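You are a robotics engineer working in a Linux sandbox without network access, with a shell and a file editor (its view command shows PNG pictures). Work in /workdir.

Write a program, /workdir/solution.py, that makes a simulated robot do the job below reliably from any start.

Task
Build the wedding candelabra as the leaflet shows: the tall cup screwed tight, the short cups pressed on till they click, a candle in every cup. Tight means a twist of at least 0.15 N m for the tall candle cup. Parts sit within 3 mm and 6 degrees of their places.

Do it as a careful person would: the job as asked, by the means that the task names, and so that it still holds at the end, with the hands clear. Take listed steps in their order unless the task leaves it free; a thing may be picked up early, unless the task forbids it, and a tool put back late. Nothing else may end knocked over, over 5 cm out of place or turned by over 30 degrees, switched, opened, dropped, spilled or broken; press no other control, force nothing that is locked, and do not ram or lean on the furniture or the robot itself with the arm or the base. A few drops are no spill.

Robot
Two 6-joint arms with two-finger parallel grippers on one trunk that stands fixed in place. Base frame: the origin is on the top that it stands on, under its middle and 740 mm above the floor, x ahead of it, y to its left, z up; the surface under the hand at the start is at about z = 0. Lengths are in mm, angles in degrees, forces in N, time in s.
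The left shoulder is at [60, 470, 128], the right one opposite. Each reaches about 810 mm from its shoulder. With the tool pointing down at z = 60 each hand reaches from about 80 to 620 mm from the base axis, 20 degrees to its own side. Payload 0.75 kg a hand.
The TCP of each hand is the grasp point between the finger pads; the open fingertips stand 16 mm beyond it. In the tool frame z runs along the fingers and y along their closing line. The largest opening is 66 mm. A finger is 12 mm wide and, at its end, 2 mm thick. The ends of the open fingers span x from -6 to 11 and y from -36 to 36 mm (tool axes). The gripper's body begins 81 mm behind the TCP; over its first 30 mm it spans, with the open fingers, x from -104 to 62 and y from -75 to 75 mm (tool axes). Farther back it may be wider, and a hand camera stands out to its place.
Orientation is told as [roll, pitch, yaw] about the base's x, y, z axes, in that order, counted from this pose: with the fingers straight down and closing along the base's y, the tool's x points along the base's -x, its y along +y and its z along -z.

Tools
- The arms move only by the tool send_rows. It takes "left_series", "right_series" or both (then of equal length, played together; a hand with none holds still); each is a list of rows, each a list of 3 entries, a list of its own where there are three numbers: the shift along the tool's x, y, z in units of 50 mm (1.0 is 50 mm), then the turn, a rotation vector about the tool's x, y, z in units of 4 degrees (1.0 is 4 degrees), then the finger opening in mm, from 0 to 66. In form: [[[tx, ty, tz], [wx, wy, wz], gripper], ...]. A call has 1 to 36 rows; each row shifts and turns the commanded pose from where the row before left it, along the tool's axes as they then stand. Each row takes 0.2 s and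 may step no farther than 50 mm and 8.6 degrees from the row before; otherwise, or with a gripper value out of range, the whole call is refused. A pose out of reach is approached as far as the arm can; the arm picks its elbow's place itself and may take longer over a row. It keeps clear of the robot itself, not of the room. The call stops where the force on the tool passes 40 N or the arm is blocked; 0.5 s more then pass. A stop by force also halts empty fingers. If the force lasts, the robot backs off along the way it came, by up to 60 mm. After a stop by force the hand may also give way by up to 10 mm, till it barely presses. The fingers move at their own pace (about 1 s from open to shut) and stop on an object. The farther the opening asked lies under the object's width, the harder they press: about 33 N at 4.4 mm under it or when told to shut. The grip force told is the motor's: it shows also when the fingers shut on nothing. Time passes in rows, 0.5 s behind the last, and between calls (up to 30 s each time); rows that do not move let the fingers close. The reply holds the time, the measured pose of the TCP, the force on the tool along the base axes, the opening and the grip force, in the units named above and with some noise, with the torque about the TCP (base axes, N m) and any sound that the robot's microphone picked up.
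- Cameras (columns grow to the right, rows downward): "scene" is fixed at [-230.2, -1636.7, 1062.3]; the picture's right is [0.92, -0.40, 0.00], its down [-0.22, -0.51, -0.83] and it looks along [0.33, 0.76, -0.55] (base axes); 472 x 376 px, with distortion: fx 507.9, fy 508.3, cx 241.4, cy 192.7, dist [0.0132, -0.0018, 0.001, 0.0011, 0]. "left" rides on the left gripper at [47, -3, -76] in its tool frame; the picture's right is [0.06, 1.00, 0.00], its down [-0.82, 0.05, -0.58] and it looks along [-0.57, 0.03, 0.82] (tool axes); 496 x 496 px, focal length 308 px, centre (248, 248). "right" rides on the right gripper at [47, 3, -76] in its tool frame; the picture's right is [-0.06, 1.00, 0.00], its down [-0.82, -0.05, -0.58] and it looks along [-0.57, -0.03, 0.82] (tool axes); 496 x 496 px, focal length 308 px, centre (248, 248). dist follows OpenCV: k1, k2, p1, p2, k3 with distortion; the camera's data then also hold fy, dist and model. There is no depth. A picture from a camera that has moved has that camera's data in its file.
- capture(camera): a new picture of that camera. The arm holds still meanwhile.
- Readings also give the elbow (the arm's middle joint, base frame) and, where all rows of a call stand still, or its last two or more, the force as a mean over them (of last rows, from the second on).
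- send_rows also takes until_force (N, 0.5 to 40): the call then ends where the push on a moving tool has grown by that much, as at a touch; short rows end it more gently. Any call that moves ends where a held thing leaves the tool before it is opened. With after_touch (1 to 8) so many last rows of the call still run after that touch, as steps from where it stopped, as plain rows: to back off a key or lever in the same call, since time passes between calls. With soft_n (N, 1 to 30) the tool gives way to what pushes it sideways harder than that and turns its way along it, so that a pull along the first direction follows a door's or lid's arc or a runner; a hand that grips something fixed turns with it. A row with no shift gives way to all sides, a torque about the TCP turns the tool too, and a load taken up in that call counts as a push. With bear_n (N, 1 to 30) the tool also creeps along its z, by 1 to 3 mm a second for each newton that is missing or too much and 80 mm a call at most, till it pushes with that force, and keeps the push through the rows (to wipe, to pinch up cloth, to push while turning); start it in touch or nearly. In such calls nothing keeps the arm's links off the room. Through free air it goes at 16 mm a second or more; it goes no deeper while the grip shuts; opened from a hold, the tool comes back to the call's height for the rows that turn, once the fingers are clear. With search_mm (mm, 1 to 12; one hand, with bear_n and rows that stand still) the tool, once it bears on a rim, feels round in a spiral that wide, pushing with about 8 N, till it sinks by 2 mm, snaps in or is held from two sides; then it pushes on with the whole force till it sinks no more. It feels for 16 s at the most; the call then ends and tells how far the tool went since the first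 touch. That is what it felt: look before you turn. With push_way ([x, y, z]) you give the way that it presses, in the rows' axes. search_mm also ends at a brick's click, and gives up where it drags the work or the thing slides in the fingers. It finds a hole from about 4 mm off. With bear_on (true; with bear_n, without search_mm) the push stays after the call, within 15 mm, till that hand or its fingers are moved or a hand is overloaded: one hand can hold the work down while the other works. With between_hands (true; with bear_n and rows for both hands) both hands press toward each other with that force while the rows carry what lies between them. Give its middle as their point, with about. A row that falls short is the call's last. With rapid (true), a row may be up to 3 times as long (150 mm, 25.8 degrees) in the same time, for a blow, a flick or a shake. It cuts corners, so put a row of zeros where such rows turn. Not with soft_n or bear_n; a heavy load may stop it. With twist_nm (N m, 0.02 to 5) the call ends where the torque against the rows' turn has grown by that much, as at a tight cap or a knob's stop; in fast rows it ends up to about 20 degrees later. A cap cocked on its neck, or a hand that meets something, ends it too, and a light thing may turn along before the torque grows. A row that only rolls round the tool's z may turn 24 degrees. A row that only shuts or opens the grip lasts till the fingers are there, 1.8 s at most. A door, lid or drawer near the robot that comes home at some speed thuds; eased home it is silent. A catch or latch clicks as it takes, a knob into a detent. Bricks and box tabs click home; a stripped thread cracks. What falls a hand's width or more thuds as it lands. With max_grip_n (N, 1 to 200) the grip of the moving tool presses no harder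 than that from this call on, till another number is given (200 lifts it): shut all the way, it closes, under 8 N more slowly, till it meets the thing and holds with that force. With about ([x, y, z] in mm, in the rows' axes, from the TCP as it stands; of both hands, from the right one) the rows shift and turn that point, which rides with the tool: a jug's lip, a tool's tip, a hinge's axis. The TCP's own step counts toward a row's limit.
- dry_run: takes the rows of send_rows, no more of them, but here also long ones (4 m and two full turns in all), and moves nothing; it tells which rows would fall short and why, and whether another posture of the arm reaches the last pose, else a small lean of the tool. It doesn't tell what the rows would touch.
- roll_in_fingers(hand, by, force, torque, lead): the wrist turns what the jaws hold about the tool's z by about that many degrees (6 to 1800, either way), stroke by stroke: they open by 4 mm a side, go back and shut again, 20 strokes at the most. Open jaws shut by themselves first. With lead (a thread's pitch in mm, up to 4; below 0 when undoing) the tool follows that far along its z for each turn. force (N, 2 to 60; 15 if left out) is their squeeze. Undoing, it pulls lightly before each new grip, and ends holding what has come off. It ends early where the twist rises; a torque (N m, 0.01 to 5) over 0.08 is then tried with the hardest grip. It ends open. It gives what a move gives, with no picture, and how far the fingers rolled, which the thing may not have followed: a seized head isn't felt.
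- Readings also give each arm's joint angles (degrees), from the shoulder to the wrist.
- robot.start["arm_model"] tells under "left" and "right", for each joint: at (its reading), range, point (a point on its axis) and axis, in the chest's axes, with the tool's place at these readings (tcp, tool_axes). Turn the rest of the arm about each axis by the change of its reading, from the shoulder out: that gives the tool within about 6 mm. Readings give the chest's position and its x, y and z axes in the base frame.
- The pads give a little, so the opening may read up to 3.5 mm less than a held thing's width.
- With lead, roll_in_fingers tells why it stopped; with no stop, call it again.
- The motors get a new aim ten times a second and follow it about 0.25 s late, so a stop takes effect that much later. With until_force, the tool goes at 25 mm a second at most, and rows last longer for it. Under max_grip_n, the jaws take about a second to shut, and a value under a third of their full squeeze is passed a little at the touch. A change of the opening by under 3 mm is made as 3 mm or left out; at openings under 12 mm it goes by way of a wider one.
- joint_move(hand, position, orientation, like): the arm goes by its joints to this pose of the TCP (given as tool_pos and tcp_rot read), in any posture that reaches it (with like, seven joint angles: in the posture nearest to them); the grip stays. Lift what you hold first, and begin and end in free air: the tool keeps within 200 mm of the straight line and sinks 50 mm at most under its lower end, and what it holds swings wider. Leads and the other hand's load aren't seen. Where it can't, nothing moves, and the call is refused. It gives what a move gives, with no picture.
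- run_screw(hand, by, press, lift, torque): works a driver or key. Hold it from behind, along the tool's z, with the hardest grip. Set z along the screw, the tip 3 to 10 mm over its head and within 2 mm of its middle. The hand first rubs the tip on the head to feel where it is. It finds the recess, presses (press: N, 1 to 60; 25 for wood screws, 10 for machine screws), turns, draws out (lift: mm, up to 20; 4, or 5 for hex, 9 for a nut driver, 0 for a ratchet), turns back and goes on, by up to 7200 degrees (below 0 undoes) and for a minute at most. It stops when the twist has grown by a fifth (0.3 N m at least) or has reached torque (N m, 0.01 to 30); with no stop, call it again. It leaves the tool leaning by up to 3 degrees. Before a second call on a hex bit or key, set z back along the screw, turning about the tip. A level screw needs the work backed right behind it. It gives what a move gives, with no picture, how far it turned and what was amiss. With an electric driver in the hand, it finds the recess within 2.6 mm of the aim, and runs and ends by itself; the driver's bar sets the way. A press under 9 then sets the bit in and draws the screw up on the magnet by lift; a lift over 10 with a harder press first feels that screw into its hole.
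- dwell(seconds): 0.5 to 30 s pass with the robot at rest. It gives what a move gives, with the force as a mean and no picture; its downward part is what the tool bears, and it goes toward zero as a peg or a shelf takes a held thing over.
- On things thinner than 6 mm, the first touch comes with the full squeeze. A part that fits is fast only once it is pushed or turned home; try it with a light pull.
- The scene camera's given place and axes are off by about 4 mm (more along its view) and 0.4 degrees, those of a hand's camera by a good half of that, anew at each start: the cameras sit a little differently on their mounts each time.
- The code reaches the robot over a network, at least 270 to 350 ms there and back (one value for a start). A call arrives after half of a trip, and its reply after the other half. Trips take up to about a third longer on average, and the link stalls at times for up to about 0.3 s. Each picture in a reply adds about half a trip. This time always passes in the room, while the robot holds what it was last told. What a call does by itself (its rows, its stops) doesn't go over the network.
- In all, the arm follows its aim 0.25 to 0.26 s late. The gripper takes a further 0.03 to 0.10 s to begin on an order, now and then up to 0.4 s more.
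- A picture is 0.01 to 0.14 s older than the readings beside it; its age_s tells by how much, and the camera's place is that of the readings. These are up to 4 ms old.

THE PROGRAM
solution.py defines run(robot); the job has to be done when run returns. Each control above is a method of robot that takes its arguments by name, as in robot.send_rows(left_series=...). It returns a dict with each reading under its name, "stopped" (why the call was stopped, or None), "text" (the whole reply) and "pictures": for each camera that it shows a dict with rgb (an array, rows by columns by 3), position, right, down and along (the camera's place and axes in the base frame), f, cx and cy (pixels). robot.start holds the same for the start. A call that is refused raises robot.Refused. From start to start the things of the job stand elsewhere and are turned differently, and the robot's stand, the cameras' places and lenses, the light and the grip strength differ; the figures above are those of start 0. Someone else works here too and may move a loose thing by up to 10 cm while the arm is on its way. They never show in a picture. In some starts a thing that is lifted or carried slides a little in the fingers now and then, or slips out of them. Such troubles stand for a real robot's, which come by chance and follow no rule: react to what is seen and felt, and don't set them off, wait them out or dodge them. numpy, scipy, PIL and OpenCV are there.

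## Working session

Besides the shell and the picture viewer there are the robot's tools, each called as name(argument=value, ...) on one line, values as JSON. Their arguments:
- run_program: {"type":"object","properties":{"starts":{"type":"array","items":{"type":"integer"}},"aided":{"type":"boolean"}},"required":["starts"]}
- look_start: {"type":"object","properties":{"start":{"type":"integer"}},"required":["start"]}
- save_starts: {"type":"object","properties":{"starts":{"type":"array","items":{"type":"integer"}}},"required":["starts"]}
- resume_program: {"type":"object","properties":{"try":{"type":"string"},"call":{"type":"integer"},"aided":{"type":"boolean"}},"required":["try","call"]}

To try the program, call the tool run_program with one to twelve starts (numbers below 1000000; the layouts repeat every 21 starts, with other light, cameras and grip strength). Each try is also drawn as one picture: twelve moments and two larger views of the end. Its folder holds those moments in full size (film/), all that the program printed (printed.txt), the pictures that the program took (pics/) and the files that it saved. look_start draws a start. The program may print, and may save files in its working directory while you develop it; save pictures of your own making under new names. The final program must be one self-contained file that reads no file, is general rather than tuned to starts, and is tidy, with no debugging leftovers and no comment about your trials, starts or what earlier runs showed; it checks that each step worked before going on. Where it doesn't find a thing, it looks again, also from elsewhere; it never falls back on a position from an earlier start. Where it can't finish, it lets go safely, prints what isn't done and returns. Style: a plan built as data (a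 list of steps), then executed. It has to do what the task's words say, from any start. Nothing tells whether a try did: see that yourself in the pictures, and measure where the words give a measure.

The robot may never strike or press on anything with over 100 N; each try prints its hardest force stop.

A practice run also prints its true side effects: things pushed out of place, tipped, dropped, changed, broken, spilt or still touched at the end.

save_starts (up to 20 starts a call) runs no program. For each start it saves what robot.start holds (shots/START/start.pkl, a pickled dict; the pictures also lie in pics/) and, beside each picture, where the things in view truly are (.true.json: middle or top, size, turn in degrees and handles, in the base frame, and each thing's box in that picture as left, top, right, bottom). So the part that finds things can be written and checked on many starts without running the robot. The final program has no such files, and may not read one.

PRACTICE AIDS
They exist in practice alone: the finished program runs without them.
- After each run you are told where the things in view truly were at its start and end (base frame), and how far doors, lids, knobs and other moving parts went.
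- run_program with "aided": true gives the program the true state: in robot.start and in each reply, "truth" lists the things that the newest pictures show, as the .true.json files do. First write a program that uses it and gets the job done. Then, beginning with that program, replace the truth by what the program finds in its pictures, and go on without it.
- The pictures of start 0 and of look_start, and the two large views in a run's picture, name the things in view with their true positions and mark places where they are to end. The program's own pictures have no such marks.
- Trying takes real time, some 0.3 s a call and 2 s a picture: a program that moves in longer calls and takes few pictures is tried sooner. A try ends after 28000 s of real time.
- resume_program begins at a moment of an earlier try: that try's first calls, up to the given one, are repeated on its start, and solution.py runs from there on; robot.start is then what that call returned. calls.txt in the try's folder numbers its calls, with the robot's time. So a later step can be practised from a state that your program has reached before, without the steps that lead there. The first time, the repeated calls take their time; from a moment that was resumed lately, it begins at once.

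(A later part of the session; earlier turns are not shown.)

run_program(starts=[73,74,75,76,77,78,79,80,81,82,84,85])

```text
start 73: the program ran to its end; ended at 1943 s after 1200 calls; force stops 0; side effects: none; picture: runs/038_start73/film.png
truly, at the start (base frame, mm): marble plinth middle [353.0, -136.0, 58.0], turned -90.0 degrees; rose ring middle [431.0, -338.0, 19.0], turned 179.0 degrees; candelabra column middle [497.0, -457.0, 28.0], turned -82.0 degrees; candelabra crosspiece middle [229.0, -359.0, 18.0], turned 3.0 degrees; drip dish middle [227.0, -69.0, 7.0], turned 71.0 degrees; drip dish middle [129.0, 183.0, 7.0], turned 168.0 degrees; drip dish middle [148.0, 57.0, 7.0], turned -113.0 degrees; drip dish middle [242.0, 100.0, 7.0], turned 80.0 degrees; dinner candle middle [486.0, -5.0, 63.0], turned -84.0 degrees; dinner candle middle [481.0, 45.0, 63.0], turned -84.0 degrees; dinner candle middle [476.0, 95.0, 63.0], turned -84.0 degrees; dinner candle middle [470.0, 145.0, 63.0], turned -84.0 degrees; dinner candle middle [465.0, 194.0, 63.0], turned -84.0 degrees; tall candle cup middle [269.0, -527.0, 30.0], turned -14.0 degrees; short candle cup middle [202.0, -180.0, 20.0], turned 109.0 degrees; short candle cup middle [472.0, -133.0, 20.0], turned 101.0 degrees
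truly, at the end (base frame, mm): marble plinth middle [353.0, -137.0, 58.0], turned -90.0 degrees; rose ring middle [354.0, -135.0, 43.0], turned 180.0 degrees; candelabra column middle [353.0, -136.0, 62.0], turned -10.0 degrees; candelabra crosspiece middle [354.0, -137.0, 108.0], turned 0.0 degrees; drip dish middle [269.0, -136.0, 118.0], turned 111.0 degrees; drip dish middle [354.0, -221.0, 118.0], turned 134.0 degrees; drip dish middle [354.0, -52.0, 118.0], turned -143.0 degrees; drip dish middle [438.0, -137.0, 118.0], turned 50.0 degrees; dinner candle middle [439.0, -138.0, 189.0], turned -84.0 degrees; dinner candle middle [354.0, -52.0, 189.0], turned -84.0 degrees; dinner candle middle [269.0, -136.0, 189.0], turned -124.0 degrees; dinner candle middle [353.0, -222.0, 189.0], turned -145.0 degrees; dinner candle middle [353.0, -136.0, 198.0], turned -135.0 degrees; tall candle cup middle [353.0, -137.0, 135.0], turned 31.0 degrees; short candle cup middle [269.0, -136.0, 136.0], turned 129.0 degrees; short candle cup middle [354.0, -52.0, 136.0], turned 112.0 degrees

start 74: the program ran to its end; ended at 2108 s after 1268 calls; force stops 0; side effects: none; picture: runs/038_start74/film.png
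truly, at the start (base frame, mm): marble plinth middle [409.0, -133.0, 58.0], turned -92.0 degrees; rose ring middle [429.0, -298.0, 19.0], turned 94.0 degrees; candelabra column middle [224.0, -415.0, 28.0], turned 59.0 degrees; candelabra crosspiece middle [212.0, -235.0, 18.0], turned -79.0 degrees; drip dish middle [144.0, 20.0, 7.0], turned 59.0 degrees; drip dish middle [155.0, 122.0, 7.0], turned 12.0 degrees; drip dish middle [235.0, 122.0, 7.0], turned -4.0 degrees; drip dish middle [319.0, 213.0, 7.0], turned -162.0 degrees; dinner candle middle [460.0, -11.0, 63.0], turned -77.0 degrees; dinner candle middle [449.0, 38.0, 63.0], turned -77.0 degrees; dinner candle middle [438.0, 87.0, 63.0], turned -77.0 degrees; dinner candle middle [427.0, 135.0, 63.0], turned -77.0 degrees; dinner candle middle [417.0, 184.0, 63.0], turned -77.0 degrees; tall candle cup middle [342.0, -442.0, 30.0], turned 162.0 degrees; short candle cup middle [291.0, -84.0, 20.0], turned 34.0 degrees; short candle cup middle [88.0, -58.0, 20.0], turned 67.0 degrees
truly, at the end (base frame, mm): marble plinth middle [408.0, -135.0, 58.0], turned -94.0 degrees; rose ring middle [410.0, -135.0, 43.0], turned 85.0 degrees; candelabra column middle [408.0, -135.0, 62.0], turned 93.0 degrees; candelabra crosspiece middle [408.0, -136.0, 108.0], turned -94.0 degrees; drip dish middle [493.0, -142.0, 118.0], turned 16.0 degrees; drip dish middle [415.0, -50.0, 118.0], turned -45.0 degrees; drip dish middle [402.0, -220.0, 118.0], turned -28.0 degrees; drip dish middle [324.0, -129.0, 118.0], turned 57.0 degrees; dinner candle middle [493.0, -141.0, 189.0], turned -93.0 degrees; dinner candle middle [323.0, -130.0, 189.0], turned -102.0 degrees; dinner candle middle [402.0, -221.0, 189.0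], turned -142.0 degrees; dinner candle middle [409.0, -136.0, 198.0], turned -131.0 degrees; dinner candle middle [414.0, -51.0, 189.0], turned -113.0 degrees; tall candle cup middle [408.0, -135.0, 135.0], turned 175.0 degrees; short candle cup middle [493.0, -142.0, 136.0], turned 23.0 degrees; short candle cup middle [323.0, -130.0, 136.0], turned 122.0 degrees
rose ring: the right arm stopped short: stopped in row 8 (right hand): the held thing left the tool; the commanded pose is now the measured one
left drip dish: the drip dish is not where it was

start 75: the program ran to its end; ended at 2013 s after 1189 calls; force stops 0; side effects: none; picture: runs/038_start75/film.png
truly, at the start (base frame, mm): marble plinth middle [334.0, -128.0, 58.0], turned -92.0 degrees; rose ring middle [455.0, -315.0, 19.0], turned -90.0 degrees; candelabra column middle [309.0, -503.0, 28.0], turned 49.0 degrees; candelabra crosspiece middle [273.0, -319.0, 18.0], turned -47.0 degrees; drip dish middle [264.0, 105.0, 7.0], turned -21.0 degrees; drip dish middle [131.0, -7.0, 7.0], turned 145.0 degrees; drip dish middle [552.0, 168.0, 7.0], turned 33.0 degrees; drip dish middle [292.0, 217.0, 7.0], turned 39.0 degrees; dinner candle middle [445.0, -5.0, 63.0], turned -90.0 degrees; dinner candle middle [445.0, 45.0, 63.0], turned -90.0 degrees; dinner candle middle [445.0, 95.0, 63.0], turned -90.0 degrees; dinner candle middle [445.0, 145.0, 63.0], turned -90.0 degrees; dinner candle middle [445.0, 195.0, 63.0], turned -90.0 degrees; tall candle cup middle [496.0, -448.0, 30.0], turned -114.0 degrees; short candle cup middle [218.0, -35.0, 20.0], turned -113.0 degrees; short candle cup middle [302.0, 18.0, 20.0], turned 93.0 degrees
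truly, at the end (base frame, mm): marble plinth middle [334.0, -129.0, 58.0], turned -92.0 degrees; rose ring middle [334.0, -128.0, 43.0], turned -92.0 degrees; candelabra column middle [334.0, -129.0, 62.0], turned 117.0 degrees; candelabra crosspiece middle [333.0, -129.0, 108.0], turned -2.0 degrees; drip dish middle [336.0, -44.0, 118.0], turned -43.0 degrees; drip dish middle [419.0, -131.0, 118.0], turned 103.0 degrees; drip dish middle [330.0, -215.0, 118.0], turned -20.0 degrees; drip dish middle [248.0, -126.0, 118.0], turned -10.0 degrees; dinner candle middle [419.0, -132.0, 189.0], turned -92.0 degrees; dinner candle middle [336.0, -44.0, 189.0], turned -104.0 degrees; dinner candle middle [334.0, -130.0, 198.0], turned -112.0 degrees; dinner candle middle [248.0, -126.0, 189.0], turned -123.0 degrees; dinner candle middle [330.0, -213.0, 189.0], turned -151.0 degrees; tall candle cup middle [334.0, -129.0, 135.0], turned -90.0 degrees; short candle cup middle [248.0, -126.0, 136.0], turned -39.0 degrees; short candle cup middle [336.0, -44.0, 136.0], turned 82.0 degrees

start 76: the program ran to its end; ended at 1906 s after 1217 calls; force stops 0; side effects: none; picture: runs/038_start76/film.png
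truly, at the start (base frame, mm): marble plinth middle [360.0, -130.0, 58.0], turned -90.0 degrees; rose ring middle [455.0, -315.0, 19.0], turned -90.0 degrees; candelabra column middle [250.0, -21.0, 28.0], turned -169.0 degrees; candelabra crosspiece middle [283.0, -317.0, 18.0], turned -42.0 degrees; drip dish middle [239.0, 61.0, 7.0], turned 44.0 degrees; drip dish middle [240.0, 200.0, 7.0], turned -113.0 degrees; drip dish middle [352.0, 101.0, 7.0], turned 29.0 degrees; drip dish middle [479.0, -99.0, 7.0], turned -15.0 degrees; dinner candle middle [451.0, -5.0, 63.0], turned -99.0 degrees; dinner candle middle [459.0, 44.0, 63.0], turned -99.0 degrees; dinner candle middle [467.0, 93.0, 63.0], turned -99.0 degrees; dinner candle middle [476.0, 143.0, 63.0], turned -99.0 degrees; dinner candle middle [484.0, 192.0, 63.0], turned -99.0 degrees; tall candle cup middle [351.0, -533.0, 30.0], turned 130.0 degrees; short candle cup middle [330.0, -17.0, 20.0], turned -4.0 degrees; short candle cup middle [380.0, -20.0, 20.0], turned -174.0 degrees
truly, at the end (base frame, mm): marble plinth middle [360.0, -130.0, 58.0], turned -90.0 degrees; rose ring middle [361.0, -130.0, 43.0], turned -90.0 degrees; candelabra column middle [360.0, -129.0, 62.0], turned 140.0 degrees; candelabra crosspiece middle [360.0, -130.0, 108.0], turned 0.0 degrees; drip dish middle [360.0, -45.0, 118.0], turned 34.0 degrees; drip dish middle [275.0, -130.0, 118.0], turned -143.0 degrees; drip dish middle [361.0, -215.0, 118.0], turned 20.0 degrees; drip dish middle [445.0, -130.0, 118.0], turned -9.0 degrees; dinner candle middle [359.0, -46.0, 189.0], turned -110.0 degrees; dinner candle middle [445.0, -130.0, 189.0], turned -139.0 degrees; dinner candle middle [274.0, -130.0,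 189.0], turned -140.0 degrees; dinner candle middle [360.0, -215.0, 189.0], turned -172.0 degrees; dinner candle middle [360.0, -130.0, 198.0], turned -160.0 degrees; tall candle cup middle [360.0, -130.0, 135.0], turned 152.0 degrees; short candle cup middle [359.0, -45.0, 136.0], turned -13.0 degrees; short candle cup middle [445.0, -130.0, 136.0], turned -175.0 degrees

start 77: the program ran to its end; ended at 2135 s after 1311 calls; force stops 0; side effects: none; picture: runs/038_start77/film.png
truly, at the start (base frame, mm): marble plinth middle [369.0, -125.0, 58.0], turned -90.0 degrees; rose ring middle [455.0, -315.0, 19.0], turned -90.0 degrees; candelabra column middle [289.0, -522.0, 28.0], turned 82.0 degrees; candelabra crosspiece middle [265.0, -317.0, 18.0], turned -41.0 degrees; drip dish middle [133.0, -41.0, 7.0], turned -80.0 degrees; drip dish middle [87.0, 76.0, 7.0], turned 157.0 degrees; drip dish middle [297.0, 83.0, 7.0], turned -155.0 degrees; dinner candle middle [421.0, -11.0, 63.0], turned -97.0 degrees; dinner candle middle [427.0, 39.0, 63.0], turned -97.0 degrees; dinner candle middle [433.0, 88.0, 63.0], turned -97.0 degrees; dinner candle middle [438.0, 138.0, 63.0], turned -97.0 degrees; dinner candle middle [444.0, 188.0, 63.0], turned -97.0 degrees; tall candle cup middle [347.0, -508.0, 30.0], turned -59.0 degrees; short candle cup middle [239.0, -36.0, 20.0], turned -162.0 degrees; short candle cup middle [246.0, -139.0, 20.0], turned -155.0 degrees; short candle cup middle [473.0, -188.0, 20.0], turned -82.0 degrees
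truly, at the end (base frame, mm): marble plinth middle [370.0, -127.0, 58.0], turned -92.0 degrees; rose ring middle [370.0, -125.0, 43.0], turned -93.0 degrees; candelabra column middle [370.0, -126.0, 62.0], turned 123.0 degrees; candelabra crosspiece middle [370.0, -127.0, 108.0], turned -2.0 degrees; drip dish middle [456.0, -129.0, 118.0], turned -124.0 degrees; drip dish middle [368.0, -211.0, 118.0], turned 134.0 degrees; drip dish middle [373.0, -42.0, 118.0], turned -178.0 degrees; dinner candle middle [455.0, -129.0, 189.0], turned -109.0 degrees; dinner candle middle [285.0, -123.0, 189.0], turned -119.0 degrees; dinner candle middle [368.0, -212.0, 189.0], turned -149.0 degrees; dinner candle middle [370.0, -127.0, 198.0], turned -140.0 degrees; dinner candle middle [374.0, -41.0, 189.0], turned -119.0 degrees; tall candle cup middle [370.0, -127.0, 135.0], turned -81.0 degrees; short candle cup middle [374.0, -42.0, 136.0], turned -168.0 degrees; short candle cup middle [367.0, -212.0, 136.0], turned 2.0 degrees; delivery caddy middle [345.0, 630.0, 87.0], turned -90.0 degrees
crosspiece: the crosspiece is not where it was

start 78: the program ran to its end; ended at 1971 s after 1196 calls; force stops 0; side effects: none; picture: runs/038_start78/film.png
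truly, at the start (base frame, mm): marble plinth middle [353.0, -116.0, 58.0], turned -88.0 degrees; rose ring middle [455.0, -315.0, 19.0], turned -90.0 degrees; candelabra column middle [440.0, -437.0, 28.0], turned 9.0 degrees; candelabra crosspiece middle [266.0, -325.0, 18.0], turned -43.0 degrees; drip dish middle [199.0, 142.0, 7.0], turned -140.0 degrees; drip dish middle [159.0, -3.0, 7.0], turned 28.0 degrees; drip dish middle [178.0, -102.0, 7.0], turned -6.0 degrees; drip dish middle [554.0, 162.0, 7.0], turned 103.0 degrees; dinner candle middle [445.0, 45.0, 63.0], turned -90.0 degrees; dinner candle middle [445.0, 95.0, 63.0], turned -90.0 degrees; dinner candle middle [445.0, 145.0, 63.0], turned -90.0 degrees; dinner candle middle [445.0, 195.0, 63.0], turned -90.0 degrees; tall candle cup middle [379.0, -501.0, 30.0], turned 114.0 degrees; short candle cup middle [292.0, 34.0, 20.0], turned 80.0 degrees; short candle cup middle [477.0, -176.0, 20.0], turned 136.0 degrees; short candle cup middle [281.0, 160.0, 20.0], turned 59.0 degrees
truly, at the end (base frame, mm): marble plinth middle [353.0, -116.0, 58.0], turned -88.0 degrees; rose ring middle [354.0, -115.0, 43.0], turned -88.0 degrees; candelabra column middle [353.0, -116.0, 62.0], turned 30.0 degrees; candelabra crosspiece middle [353.0, -116.0, 108.0], turned 2.0 degrees; drip dish middle [356.0, -200.0, 118.0], turned -168.0 degrees; drip dish middle [438.0, -114.0, 118.0], turned -8.0 degrees; drip dish middle [351.0, -31.0, 118.0], turned -14.0 degrees; drip dish middle [268.0, -118.0, 118.0], turned 136.0 degrees; dinner candle middle [267.0, -118.0, 189.0], turned -97.0 degrees; dinner candle middle [353.0, -116.0, 198.0], turned -99.0 degrees; dinner candle middle [356.0, -201.0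, 189.0], turned -77.0 degrees; dinner candle middle [350.0, -31.0, 189.0], turned -111.0 degrees; dinner candle middle [438.0, -113.0, 189.0], turned -148.0 degrees; tall candle cup middle [353.0, -116.0, 135.0], turned 154.0 degrees; short candle cup middle [356.0, -201.0, 136.0], turned 112.0 degrees; short candle cup middle [438.0, -113.0, 136.0], turned 149.0 degrees

start 79: the program ran to its end; ended at 2149 s after 1287 calls; force stops 0; side effects: none; picture: runs/038_start79/film.png
truly, at the start (base frame, mm): marble plinth middle [349.0, -121.0, 58.0], turned -86.0 degrees; rose ring middle [455.0, -315.0, 19.0], turned -90.0 degrees; candelabra column middle [467.0, -529.0, 28.0], turned 106.0 degrees; candelabra crosspiece middle [263.0, -304.0, 18.0], turned -20.0 degrees; drip dish middle [158.0, -77.0, 7.0], turned -119.0 degrees; drip dish middle [139.0, 222.0, 7.0], turned -110.0 degrees; drip dish middle [581.0, 176.0, 7.0], turned -66.0 degrees; drip dish middle [252.0, 50.0, 7.0], turned 118.0 degrees; dinner candle middle [418.0, 22.0, 63.0], turned -68.0 degrees; dinner candle middle [400.0, 68.0, 63.0], turned -68.0 degrees; dinner candle middle [382.0, 115.0, 63.0], turned -68.0 degrees; dinner candle middle [363.0, 161.0, 63.0], turned -68.0 degrees; dinner candle middle [345.0, 208.0, 63.0], turned -68.0 degrees; tall candle cup middle [258.0, -497.0, 30.0], turned 45.0 degrees; short candle cup middle [232.0, -139.0, 20.0], turned 40.0 degrees; short candle cup middle [484.0, -134.0, 20.0], turned -115.0 degrees
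truly, at the end (base frame, mm): marble plinth middle [349.0, -122.0, 58.0], turned -86.0 degrees; rose ring middle [350.0, -122.0, 43.0], turned -88.0 degrees; candelabra column middle [348.0, -122.0, 62.0], turned 140.0 degrees; candelabra crosspiece middle [349.0, -122.0, 108.0], turned 4.0 degrees; drip dish middle [344.0, -38.0, 118.0], turned -145.0 degrees; drip dish middle [355.0, -207.0, 118.0], turned -136.0 degrees; drip dish middle [264.0, -128.0, 118.0], turned -84.0 degrees; drip dish middle [433.0, -117.0, 118.0], turned 92.0 degrees; dinner candle middle [264.0, -128.0, 189.0], turned -94.0 degrees; dinner candle middle [355.0, -207.0, 189.0], turned -134.0 degrees; dinner candle middle [349.0, -123.0, 198.0], turned -124.0 degrees; dinner candle middle [344.0, -38.0, 189.0], turned -84.0 degrees; dinner candle middle [433.0, -116.0, 189.0], turned -153.0 degrees; tall candle cup middle [349.0, -122.0, 135.0], turned 85.0 degrees; short candle cup middle [343.0, -38.0, 136.0], turned 46.0 degrees; short candle cup middle [355.0, -207.0, 136.0], turned -109.0 degrees

start 80: the program ran to its end; ended at 2007 s after 1217 calls; force stops 0; side effects: none; picture: runs/038_start80/film.png
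truly, at the start (base frame, mm): marble plinth middle [378.0, -120.0, 58.0], turned -87.0 degrees; rose ring middle [445.0, -312.0, 19.0], turned -91.0 degrees; candelabra crosspiece middle [235.0, -310.0, 18.0], turned -71.0 degrees; drip dish middle [239.0, 64.0, 7.0], turned -91.0 degrees; drip dish middle [56.0, 152.0, 7.0], turned 116.0 degrees; drip dish middle [317.0, 4.0, 7.0], turned 156.0 degrees; drip dish middle [336.0, 104.0, 7.0], turned 102.0 degrees; dinner candle middle [432.0, -5.0, 63.0], turned -86.0 degrees; dinner candle middle [428.0, 45.0, 63.0], turned -86.0 degrees; dinner candle middle [424.0, 95.0, 63.0], turned -86.0 degrees; dinner candle middle [420.0, 145.0, 63.0], turned -86.0 degrees; dinner candle middle [417.0, 195.0, 63.0], turned -86.0 degrees; tall candle cup middle [325.0, -518.0, 30.0], turned -113.0 degrees; short candle cup middle [131.0, 4.0, 20.0], turned 78.0 degrees; short candle cup middle [254.0, -82.0, 20.0], turned 127.0 degrees; short candle cup middle [166.0, 92.0, 20.0], turned -132.0 degrees
truly, at the end (base frame, mm): marble plinth middle [378.0, -122.0, 58.0], turned -88.0 degrees; rose ring middle [379.0, -121.0, 43.0], turned -89.0 degrees; candelabra column middle [378.0, -122.0, 62.0], turned 174.0 degrees; candelabra crosspiece middle [378.0, -122.0, 108.0], turned -89.0 degrees; drip dish middle [464.0, -120.0, 118.0], turned -150.0 degrees; drip dish middle [380.0, -206.0, 118.0], turned 58.0 degrees; drip dish middle [294.0, -123.0, 118.0], turned -131.0 degrees; drip dish middle [376.0, -37.0, 118.0], turned 94.0 degrees; dinner candle middle [292.0, -123.0, 189.0], turned -65.0 degrees; dinner candle middle [380.0, -207.0, 189.0], turned -154.0 degrees; dinner candle middle [378.0, -122.0, 198.0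], turned -144.0 degrees; dinner candle middle [376.0, -37.0, 189.0], turned -105.0 degrees; dinner candle middle [463.0, -120.0, 189.0], turned -165.0 degrees; tall candle cup middle [378.0, -122.0, 135.0], turned -73.0 degrees; short candle cup middle [293.0, -123.0, 136.0], turned 60.0 degrees; short candle cup middle [463.0, -120.0, 136.0], turned 103.0 degrees

start 81: the program ran to its end; ended at 2049 s after 1249 calls; force stops 0; side effects: none; picture: runs/038_start81/film.png
truly, at the start (base frame, mm): marble plinth middle [325.0, -140.0, 58.0], turned -98.0 degrees; rose ring middle [345.0, -340.0, 19.0], turned -88.0 degrees; candelabra column middle [444.0, -490.0, 28.0], turned -156.0 degrees; candelabra crosspiece middle [105.0, -251.0, 18.0], turned -102.0 degrees; drip dish middle [222.0, 92.0, 7.0], turned 7.0 degrees; drip dish middle [33.0, 155.0, 7.0], turned 44.0 degrees; drip dish middle [484.0, 158.0, 7.0], turned -80.0 degrees; drip dish middle [193.0, 189.0, 7.0], turned 95.0 degrees; dinner candle middle [361.0, 1.0, 63.0], turned -97.0 degrees; dinner candle middle [367.0, 50.0, 63.0], turned -97.0 degrees; dinner candle middle [373.0, 100.0, 63.0], turned -97.0 degrees; dinner candle middle [379.0, 150.0, 63.0], turned -97.0 degrees; dinner candle middle [385.0, 199.0, 63.0], turned -97.0 degrees; tall candle cup middle [433.0, -119.0, 30.0], turned -155.0 degrees; short candle cup middle [102.0, -77.0, 20.0], turned 41.0 degrees; short candle cup middle [261.0, -13.0, 20.0], turned 179.0 degrees
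truly, at the end (base frame, mm): marble plinth middle [325.0, -141.0, 58.0], turned -98.0 degrees; rose ring middle [326.0, -140.0, 43.0], turned -98.0 degrees; candelabra column middle [325.0, -140.0, 62.0], turned -90.0 degrees; candelabra crosspiece middle [325.0, -141.0, 108.0], turned -98.0 degrees; drip dish middle [410.0, -152.0, 118.0], turned -21.0 degrees; drip dish middle [337.0, -57.0, 118.0], turned -35.0 degrees; drip dish middle [241.0, -129.0, 118.0], turned -48.0 degrees; drip dish middle [314.0, -225.0, 118.0], turned 57.0 degrees; dinner candle middle [241.0, -129.0, 189.0], turned -106.0 degrees; dinner candle middle [313.0, -226.0, 189.0], turned -165.0 degrees; dinner candle middle [325.0, -142.0, 198.0], turned -156.0 degrees; dinner candle middle [337.0, -57.0, 189.0], turned -114.0 degrees; dinner candle middle [410.0, -153.0, 189.0], turned -175.0 degrees; tall candle cup middle [325.0, -141.0, 135.0], turned -166.0 degrees; short candle cup middle [409.0, -153.0, 136.0], turned 4.0 degrees; short candle cup middle [241.0, -129.0, 136.0], turned 170.0 degrees
near short cup: the short cup is not where it was

start 82: the program ran to its end; ended at 1611 s after 1030 calls; force stops 0; side effects: none; picture: runs/038_start82/film.png
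truly, at the start (base frame, mm): marble plinth middle [359.0, -322.0, 58.0], turned -91.0 degrees; rose ring middle [455.0, -515.0, 19.0], turned -90.0 degrees; candelabra column middle [504.0, -658.0, 28.0], turned -44.0 degrees; candelabra crosspiece middle [258.0, -537.0, 18.0], turned -52.0 degrees; drip dish middle [79.0, -126.0, 7.0], turned 137.0 degrees; drip dish middle [186.0, -178.0, 7.0], turned 112.0 degrees; drip dish middle [375.0, -182.0, 7.0], turned -84.0 degrees; drip dish middle [361.0, 0.0, 7.0], turned -80.0 degrees; dinner candle middle [463.0, -182.0, 63.0], turned -86.0 degrees; dinner candle middle [460.0, -132.0, 63.0], turned -86.0 degrees; dinner candle middle [456.0, -82.0, 63.0], turned -86.0 degrees; dinner candle middle [452.0, -32.0, 63.0], turned -86.0 degrees; dinner candle middle [449.0, 18.0, 63.0], turned -86.0 degrees; tall candle cup middle [178.0, -731.0, 30.0], turned -124.0 degrees; short candle cup middle [224.0, -266.0, 20.0], turned 27.0 degrees; short candle cup middle [462.0, -274.0, 20.0], turned -53.0 degrees
truly, at the end (base frame, mm): marble plinth middle [361.0, -321.0, 58.0], turned -91.0 degrees; rose ring middle [362.0, -321.0, 43.0], turned -91.0 degrees; candelabra column middle [362.0, -321.0, 62.0], turned 5.0 degrees; candelabra crosspiece middle [361.0, -321.0, 108.0], turned -1.0 degrees; drip dish middle [362.0, -236.0, 118.0], turned 85.0 degrees; drip dish middle [276.0, -319.0, 118.0], turned 90.0 degrees; drip dish middle [447.0, -322.0, 118.0], turned -96.0 degrees; drip dish middle [360.0, -406.0, 118.0], turned -83.0 degrees; dinner candle middle [446.0, -321.0, 189.0], turned -127.0 degrees; dinner candle middle [361.0, -236.0, 189.0], turned -97.0 degrees; dinner candle middle [361.0,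 -321.0, 198.0], turned -98.0 degrees; dinner candle middle [360.0, -406.0, 189.0], turned -128.0 degrees; dinner candle middle [276.0, -320.0, 189.0], turned -98.0 degrees; tall candle cup middle [361.0, -321.0, 135.0], turned -47.0 degrees; short candle cup middle [276.0, -320.0, 136.0], turned 65.0 degrees; short candle cup middle [446.0, -322.0, 136.0], turned -54.0 degrees
crosspiece: the crosspiece is not where it was

start 84: the program ran to its end; ended at 1748 s after 1062 calls; force stops 0; side effects: none; picture: runs/038_start84/film.png
truly, at the start (base frame, mm): marble plinth middle [360.0, -330.0, 58.0], turned -90.0 degrees; rose ring middle [455.0, -515.0, 19.0], turned -90.0 degrees; candelabra column middle [385.0, -714.0, 28.0], turned -175.0 degrees; candelabra crosspiece middle [266.0, -525.0, 18.0], turned -42.0 degrees; drip dish middle [326.0, -215.0, 7.0], turned -122.0 degrees; drip dish middle [236.0, -40.0, 7.0], turned 98.0 degrees; drip dish middle [335.0, -96.0, 7.0], turned -129.0 degrees; drip dish middle [187.0, -331.0, 7.0], turned 112.0 degrees; dinner candle middle [445.0, -205.0, 63.0], turned -90.0 degrees; dinner candle middle [445.0, -155.0, 63.0], turned -90.0 degrees; dinner candle middle [445.0, -105.0, 63.0], turned -90.0 degrees; dinner candle middle [445.0, -55.0, 63.0], turned -90.0 degrees; dinner candle middle [445.0, -5.0, 63.0], turned -90.0 degrees; short candle cup middle [136.0, -176.0, 20.0], turned -161.0 degrees; short candle cup middle [482.0, -268.0, 20.0], turned -6.0 degrees; short candle cup middle [474.0, -352.0, 20.0], turned 74.0 degrees
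truly, at the end (base frame, mm): marble plinth middle [360.0, -330.0, 58.0], turned -91.0 degrees; rose ring middle [360.0, -329.0, 43.0], turned -90.0 degrees; candelabra column middle [360.0, -330.0, 62.0], turned -118.0 degrees; candelabra crosspiece middle [360.0, -330.0, 108.0], turned -1.0 degrees; drip dish middle [445.0, -331.0, 118.0], turned -154.0 degrees; drip dish middle [275.0, -329.0, 118.0], turned 87.0 degrees; drip dish middle [360.0, -415.0, 118.0], turned -130.0 degrees; drip dish middle [361.0, -244.0, 118.0], turned 101.0 degrees; dinner candle middle [275.0, -329.0, 189.0], turned -171.0 degrees; dinner candle middle [359.0, -414.0, 189.0], turned -161.0 degrees; dinner candle middle [360.0, -330.0, 198.0], turned -140.0 degrees; dinner candle middle [445.0, -331.0, 189.0], turned -151.0 degrees; dinner candle middle [361.0, -244.0, 189.0], turned -101.0 degrees; tall candle cup middle [360.0, -330.0, 135.0], turned -133.0 degrees; short candle cup middle [361.0, -245.0, 136.0], turned 150.0 degrees; short candle cup middle [275.0, -329.0, 136.0], turned -32.0 degrees
left short cup: the short cup is not where it was

start 85: the program ran to its end; ended at 2051 s after 1230 calls; force stops 0; side effects: none; picture: runs/038_start85/film.png
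truly, at the start (base frame, mm): marble plinth middle [368.0, -121.0, 58.0], turned -86.0 degrees; rose ring middle [455.0, -315.0, 19.0], turned -90.0 degrees; candelabra column middle [280.0, -503.0, 28.0], turned 173.0 degrees; candelabra crosspiece middle [264.0, -326.0, 18.0], turned -52.0 degrees; drip dish middle [227.0, 62.0, 7.0], turned -94.0 degrees; drip dish middle [108.0, 58.0, 7.0], turned -57.0 degrees; drip dish middle [579.0, 132.0, 7.0], turned -54.0 degrees; drip dish middle [270.0, 145.0, 7.0], turned 107.0 degrees; dinner candle middle [408.0, 5.0, 63.0], turned -97.0 degrees; dinner candle middle [414.0, 55.0, 63.0], turned -97.0 degrees; dinner candle middle [420.0, 104.0, 63.0], turned -97.0 degrees; dinner candle middle [426.0, 154.0, 63.0], turned -97.0 degrees; dinner candle middle [432.0, 204.0, 63.0], turned -97.0 degrees; tall candle cup middle [488.0, -128.0, 30.0], turned 10.0 degrees; short candle cup middle [327.0, 0.0, 20.0], turned -76.0 degrees; short candle cup middle [260.0, -94.0, 20.0], turned 63.0 degrees
truly, at the end (base frame, mm): marble plinth middle [369.0, -121.0, 58.0], turned -89.0 degrees; rose ring middle [371.0, -120.0, 43.0], turned -90.0 degrees; candelabra column middle [370.0, -121.0, 62.0], turned -107.0 degrees; candelabra crosspiece middle [370.0, -120.0, 108.0], turned 1.0 degrees; drip dish middle [455.0, -118.0, 118.0], turned -124.0 degrees; drip dish middle [368.0, -36.0, 118.0], turned -115.0 degrees; drip dish middle [284.0, -122.0, 118.0], turned -3.0 degrees; drip dish middle [372.0, -206.0, 118.0], turned 89.0 degrees; dinner candle middle [284.0, -122.0, 189.0], turned -46.0 degrees; dinner candle middle [372.0, -206.0, 189.0], turned -146.0 degrees; dinner candle middle [369.0, -121.0, 198.0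], turned -136.0 degrees; dinner candle middle [369.0, -35.0, 189.0], turned -116.0 degrees; dinner candle middle [454.0, -118.0, 189.0], turned -155.0 degrees; tall candle cup middle [369.0, -121.0, 135.0], turned -13.0 degrees; short candle cup middle [455.0, -119.0, 136.0], turned -98.0 degrees; short candle cup middle [368.0, -35.0, 136.0], turned 92.0 degrees
```

View /workdir/runs/038_start74/film.png

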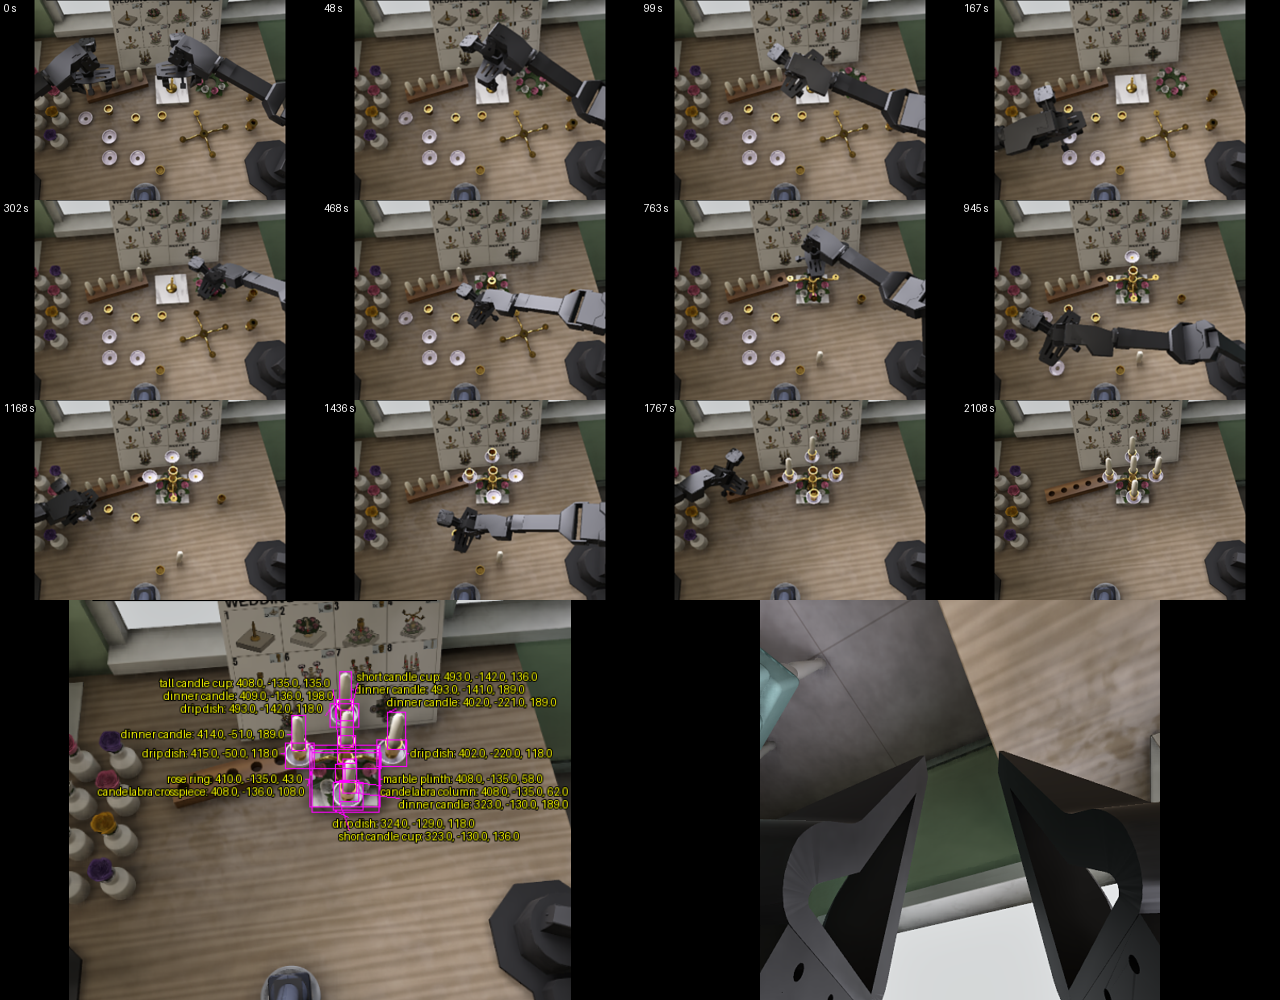

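```bash
cd /workdir; head -c 600 runs/038_start74/calls.txt; ls runs/038_start74
```

```text
1 0.9 s joint_move
2 1.9 s joint_move
3 7.8 s send_rows
4 15.9 s send_rows
5 19.0 s send_rows
6 19.2 s capture
7 20.8 s send_rows
8 21.2 s capture
9 24.4 s send_rows
10 24.8 s capture
11 26.3 s send_rows
12 26.7 s capture
13 29.8 s send_rows
14 30.3 s capture
15 31.8 s send_rows
16 32.2 s capture
17 35.2 s send_rows
18 35.5 s capture
19 37.1 s send_rows
20 37.4 s capture
21 40.2 s send_rows
22 40.4 s capture
23 42.0 s send_rows
24 42.5 s capture
25 45.9 s send_rows
26 46.2 s capture
27 47.9 s send_rows
28 48.2 s capture
29 51.8 s send_rows
30 52.0 s capture
31 53.6 s send_rows
32 53.9 s capturcalls.txt
film
film.png
pics
printed.txt
solution.py
```

```bash
cd /workdir && cmp solution.py bak/solution_038.py && wc -l solution.py && grep -nE "open\(|pickle|truth|import " solution.py | head -20
```

```text
1904 solution.py
7:from contextlib import suppress
8:from dataclasses import dataclass
9:from itertools import product
10:from typing import Callable
12:import cv2
13:import numpy as np
14:from scipy import ndimage
15:from scipy.spatial.transform import Rotation
```

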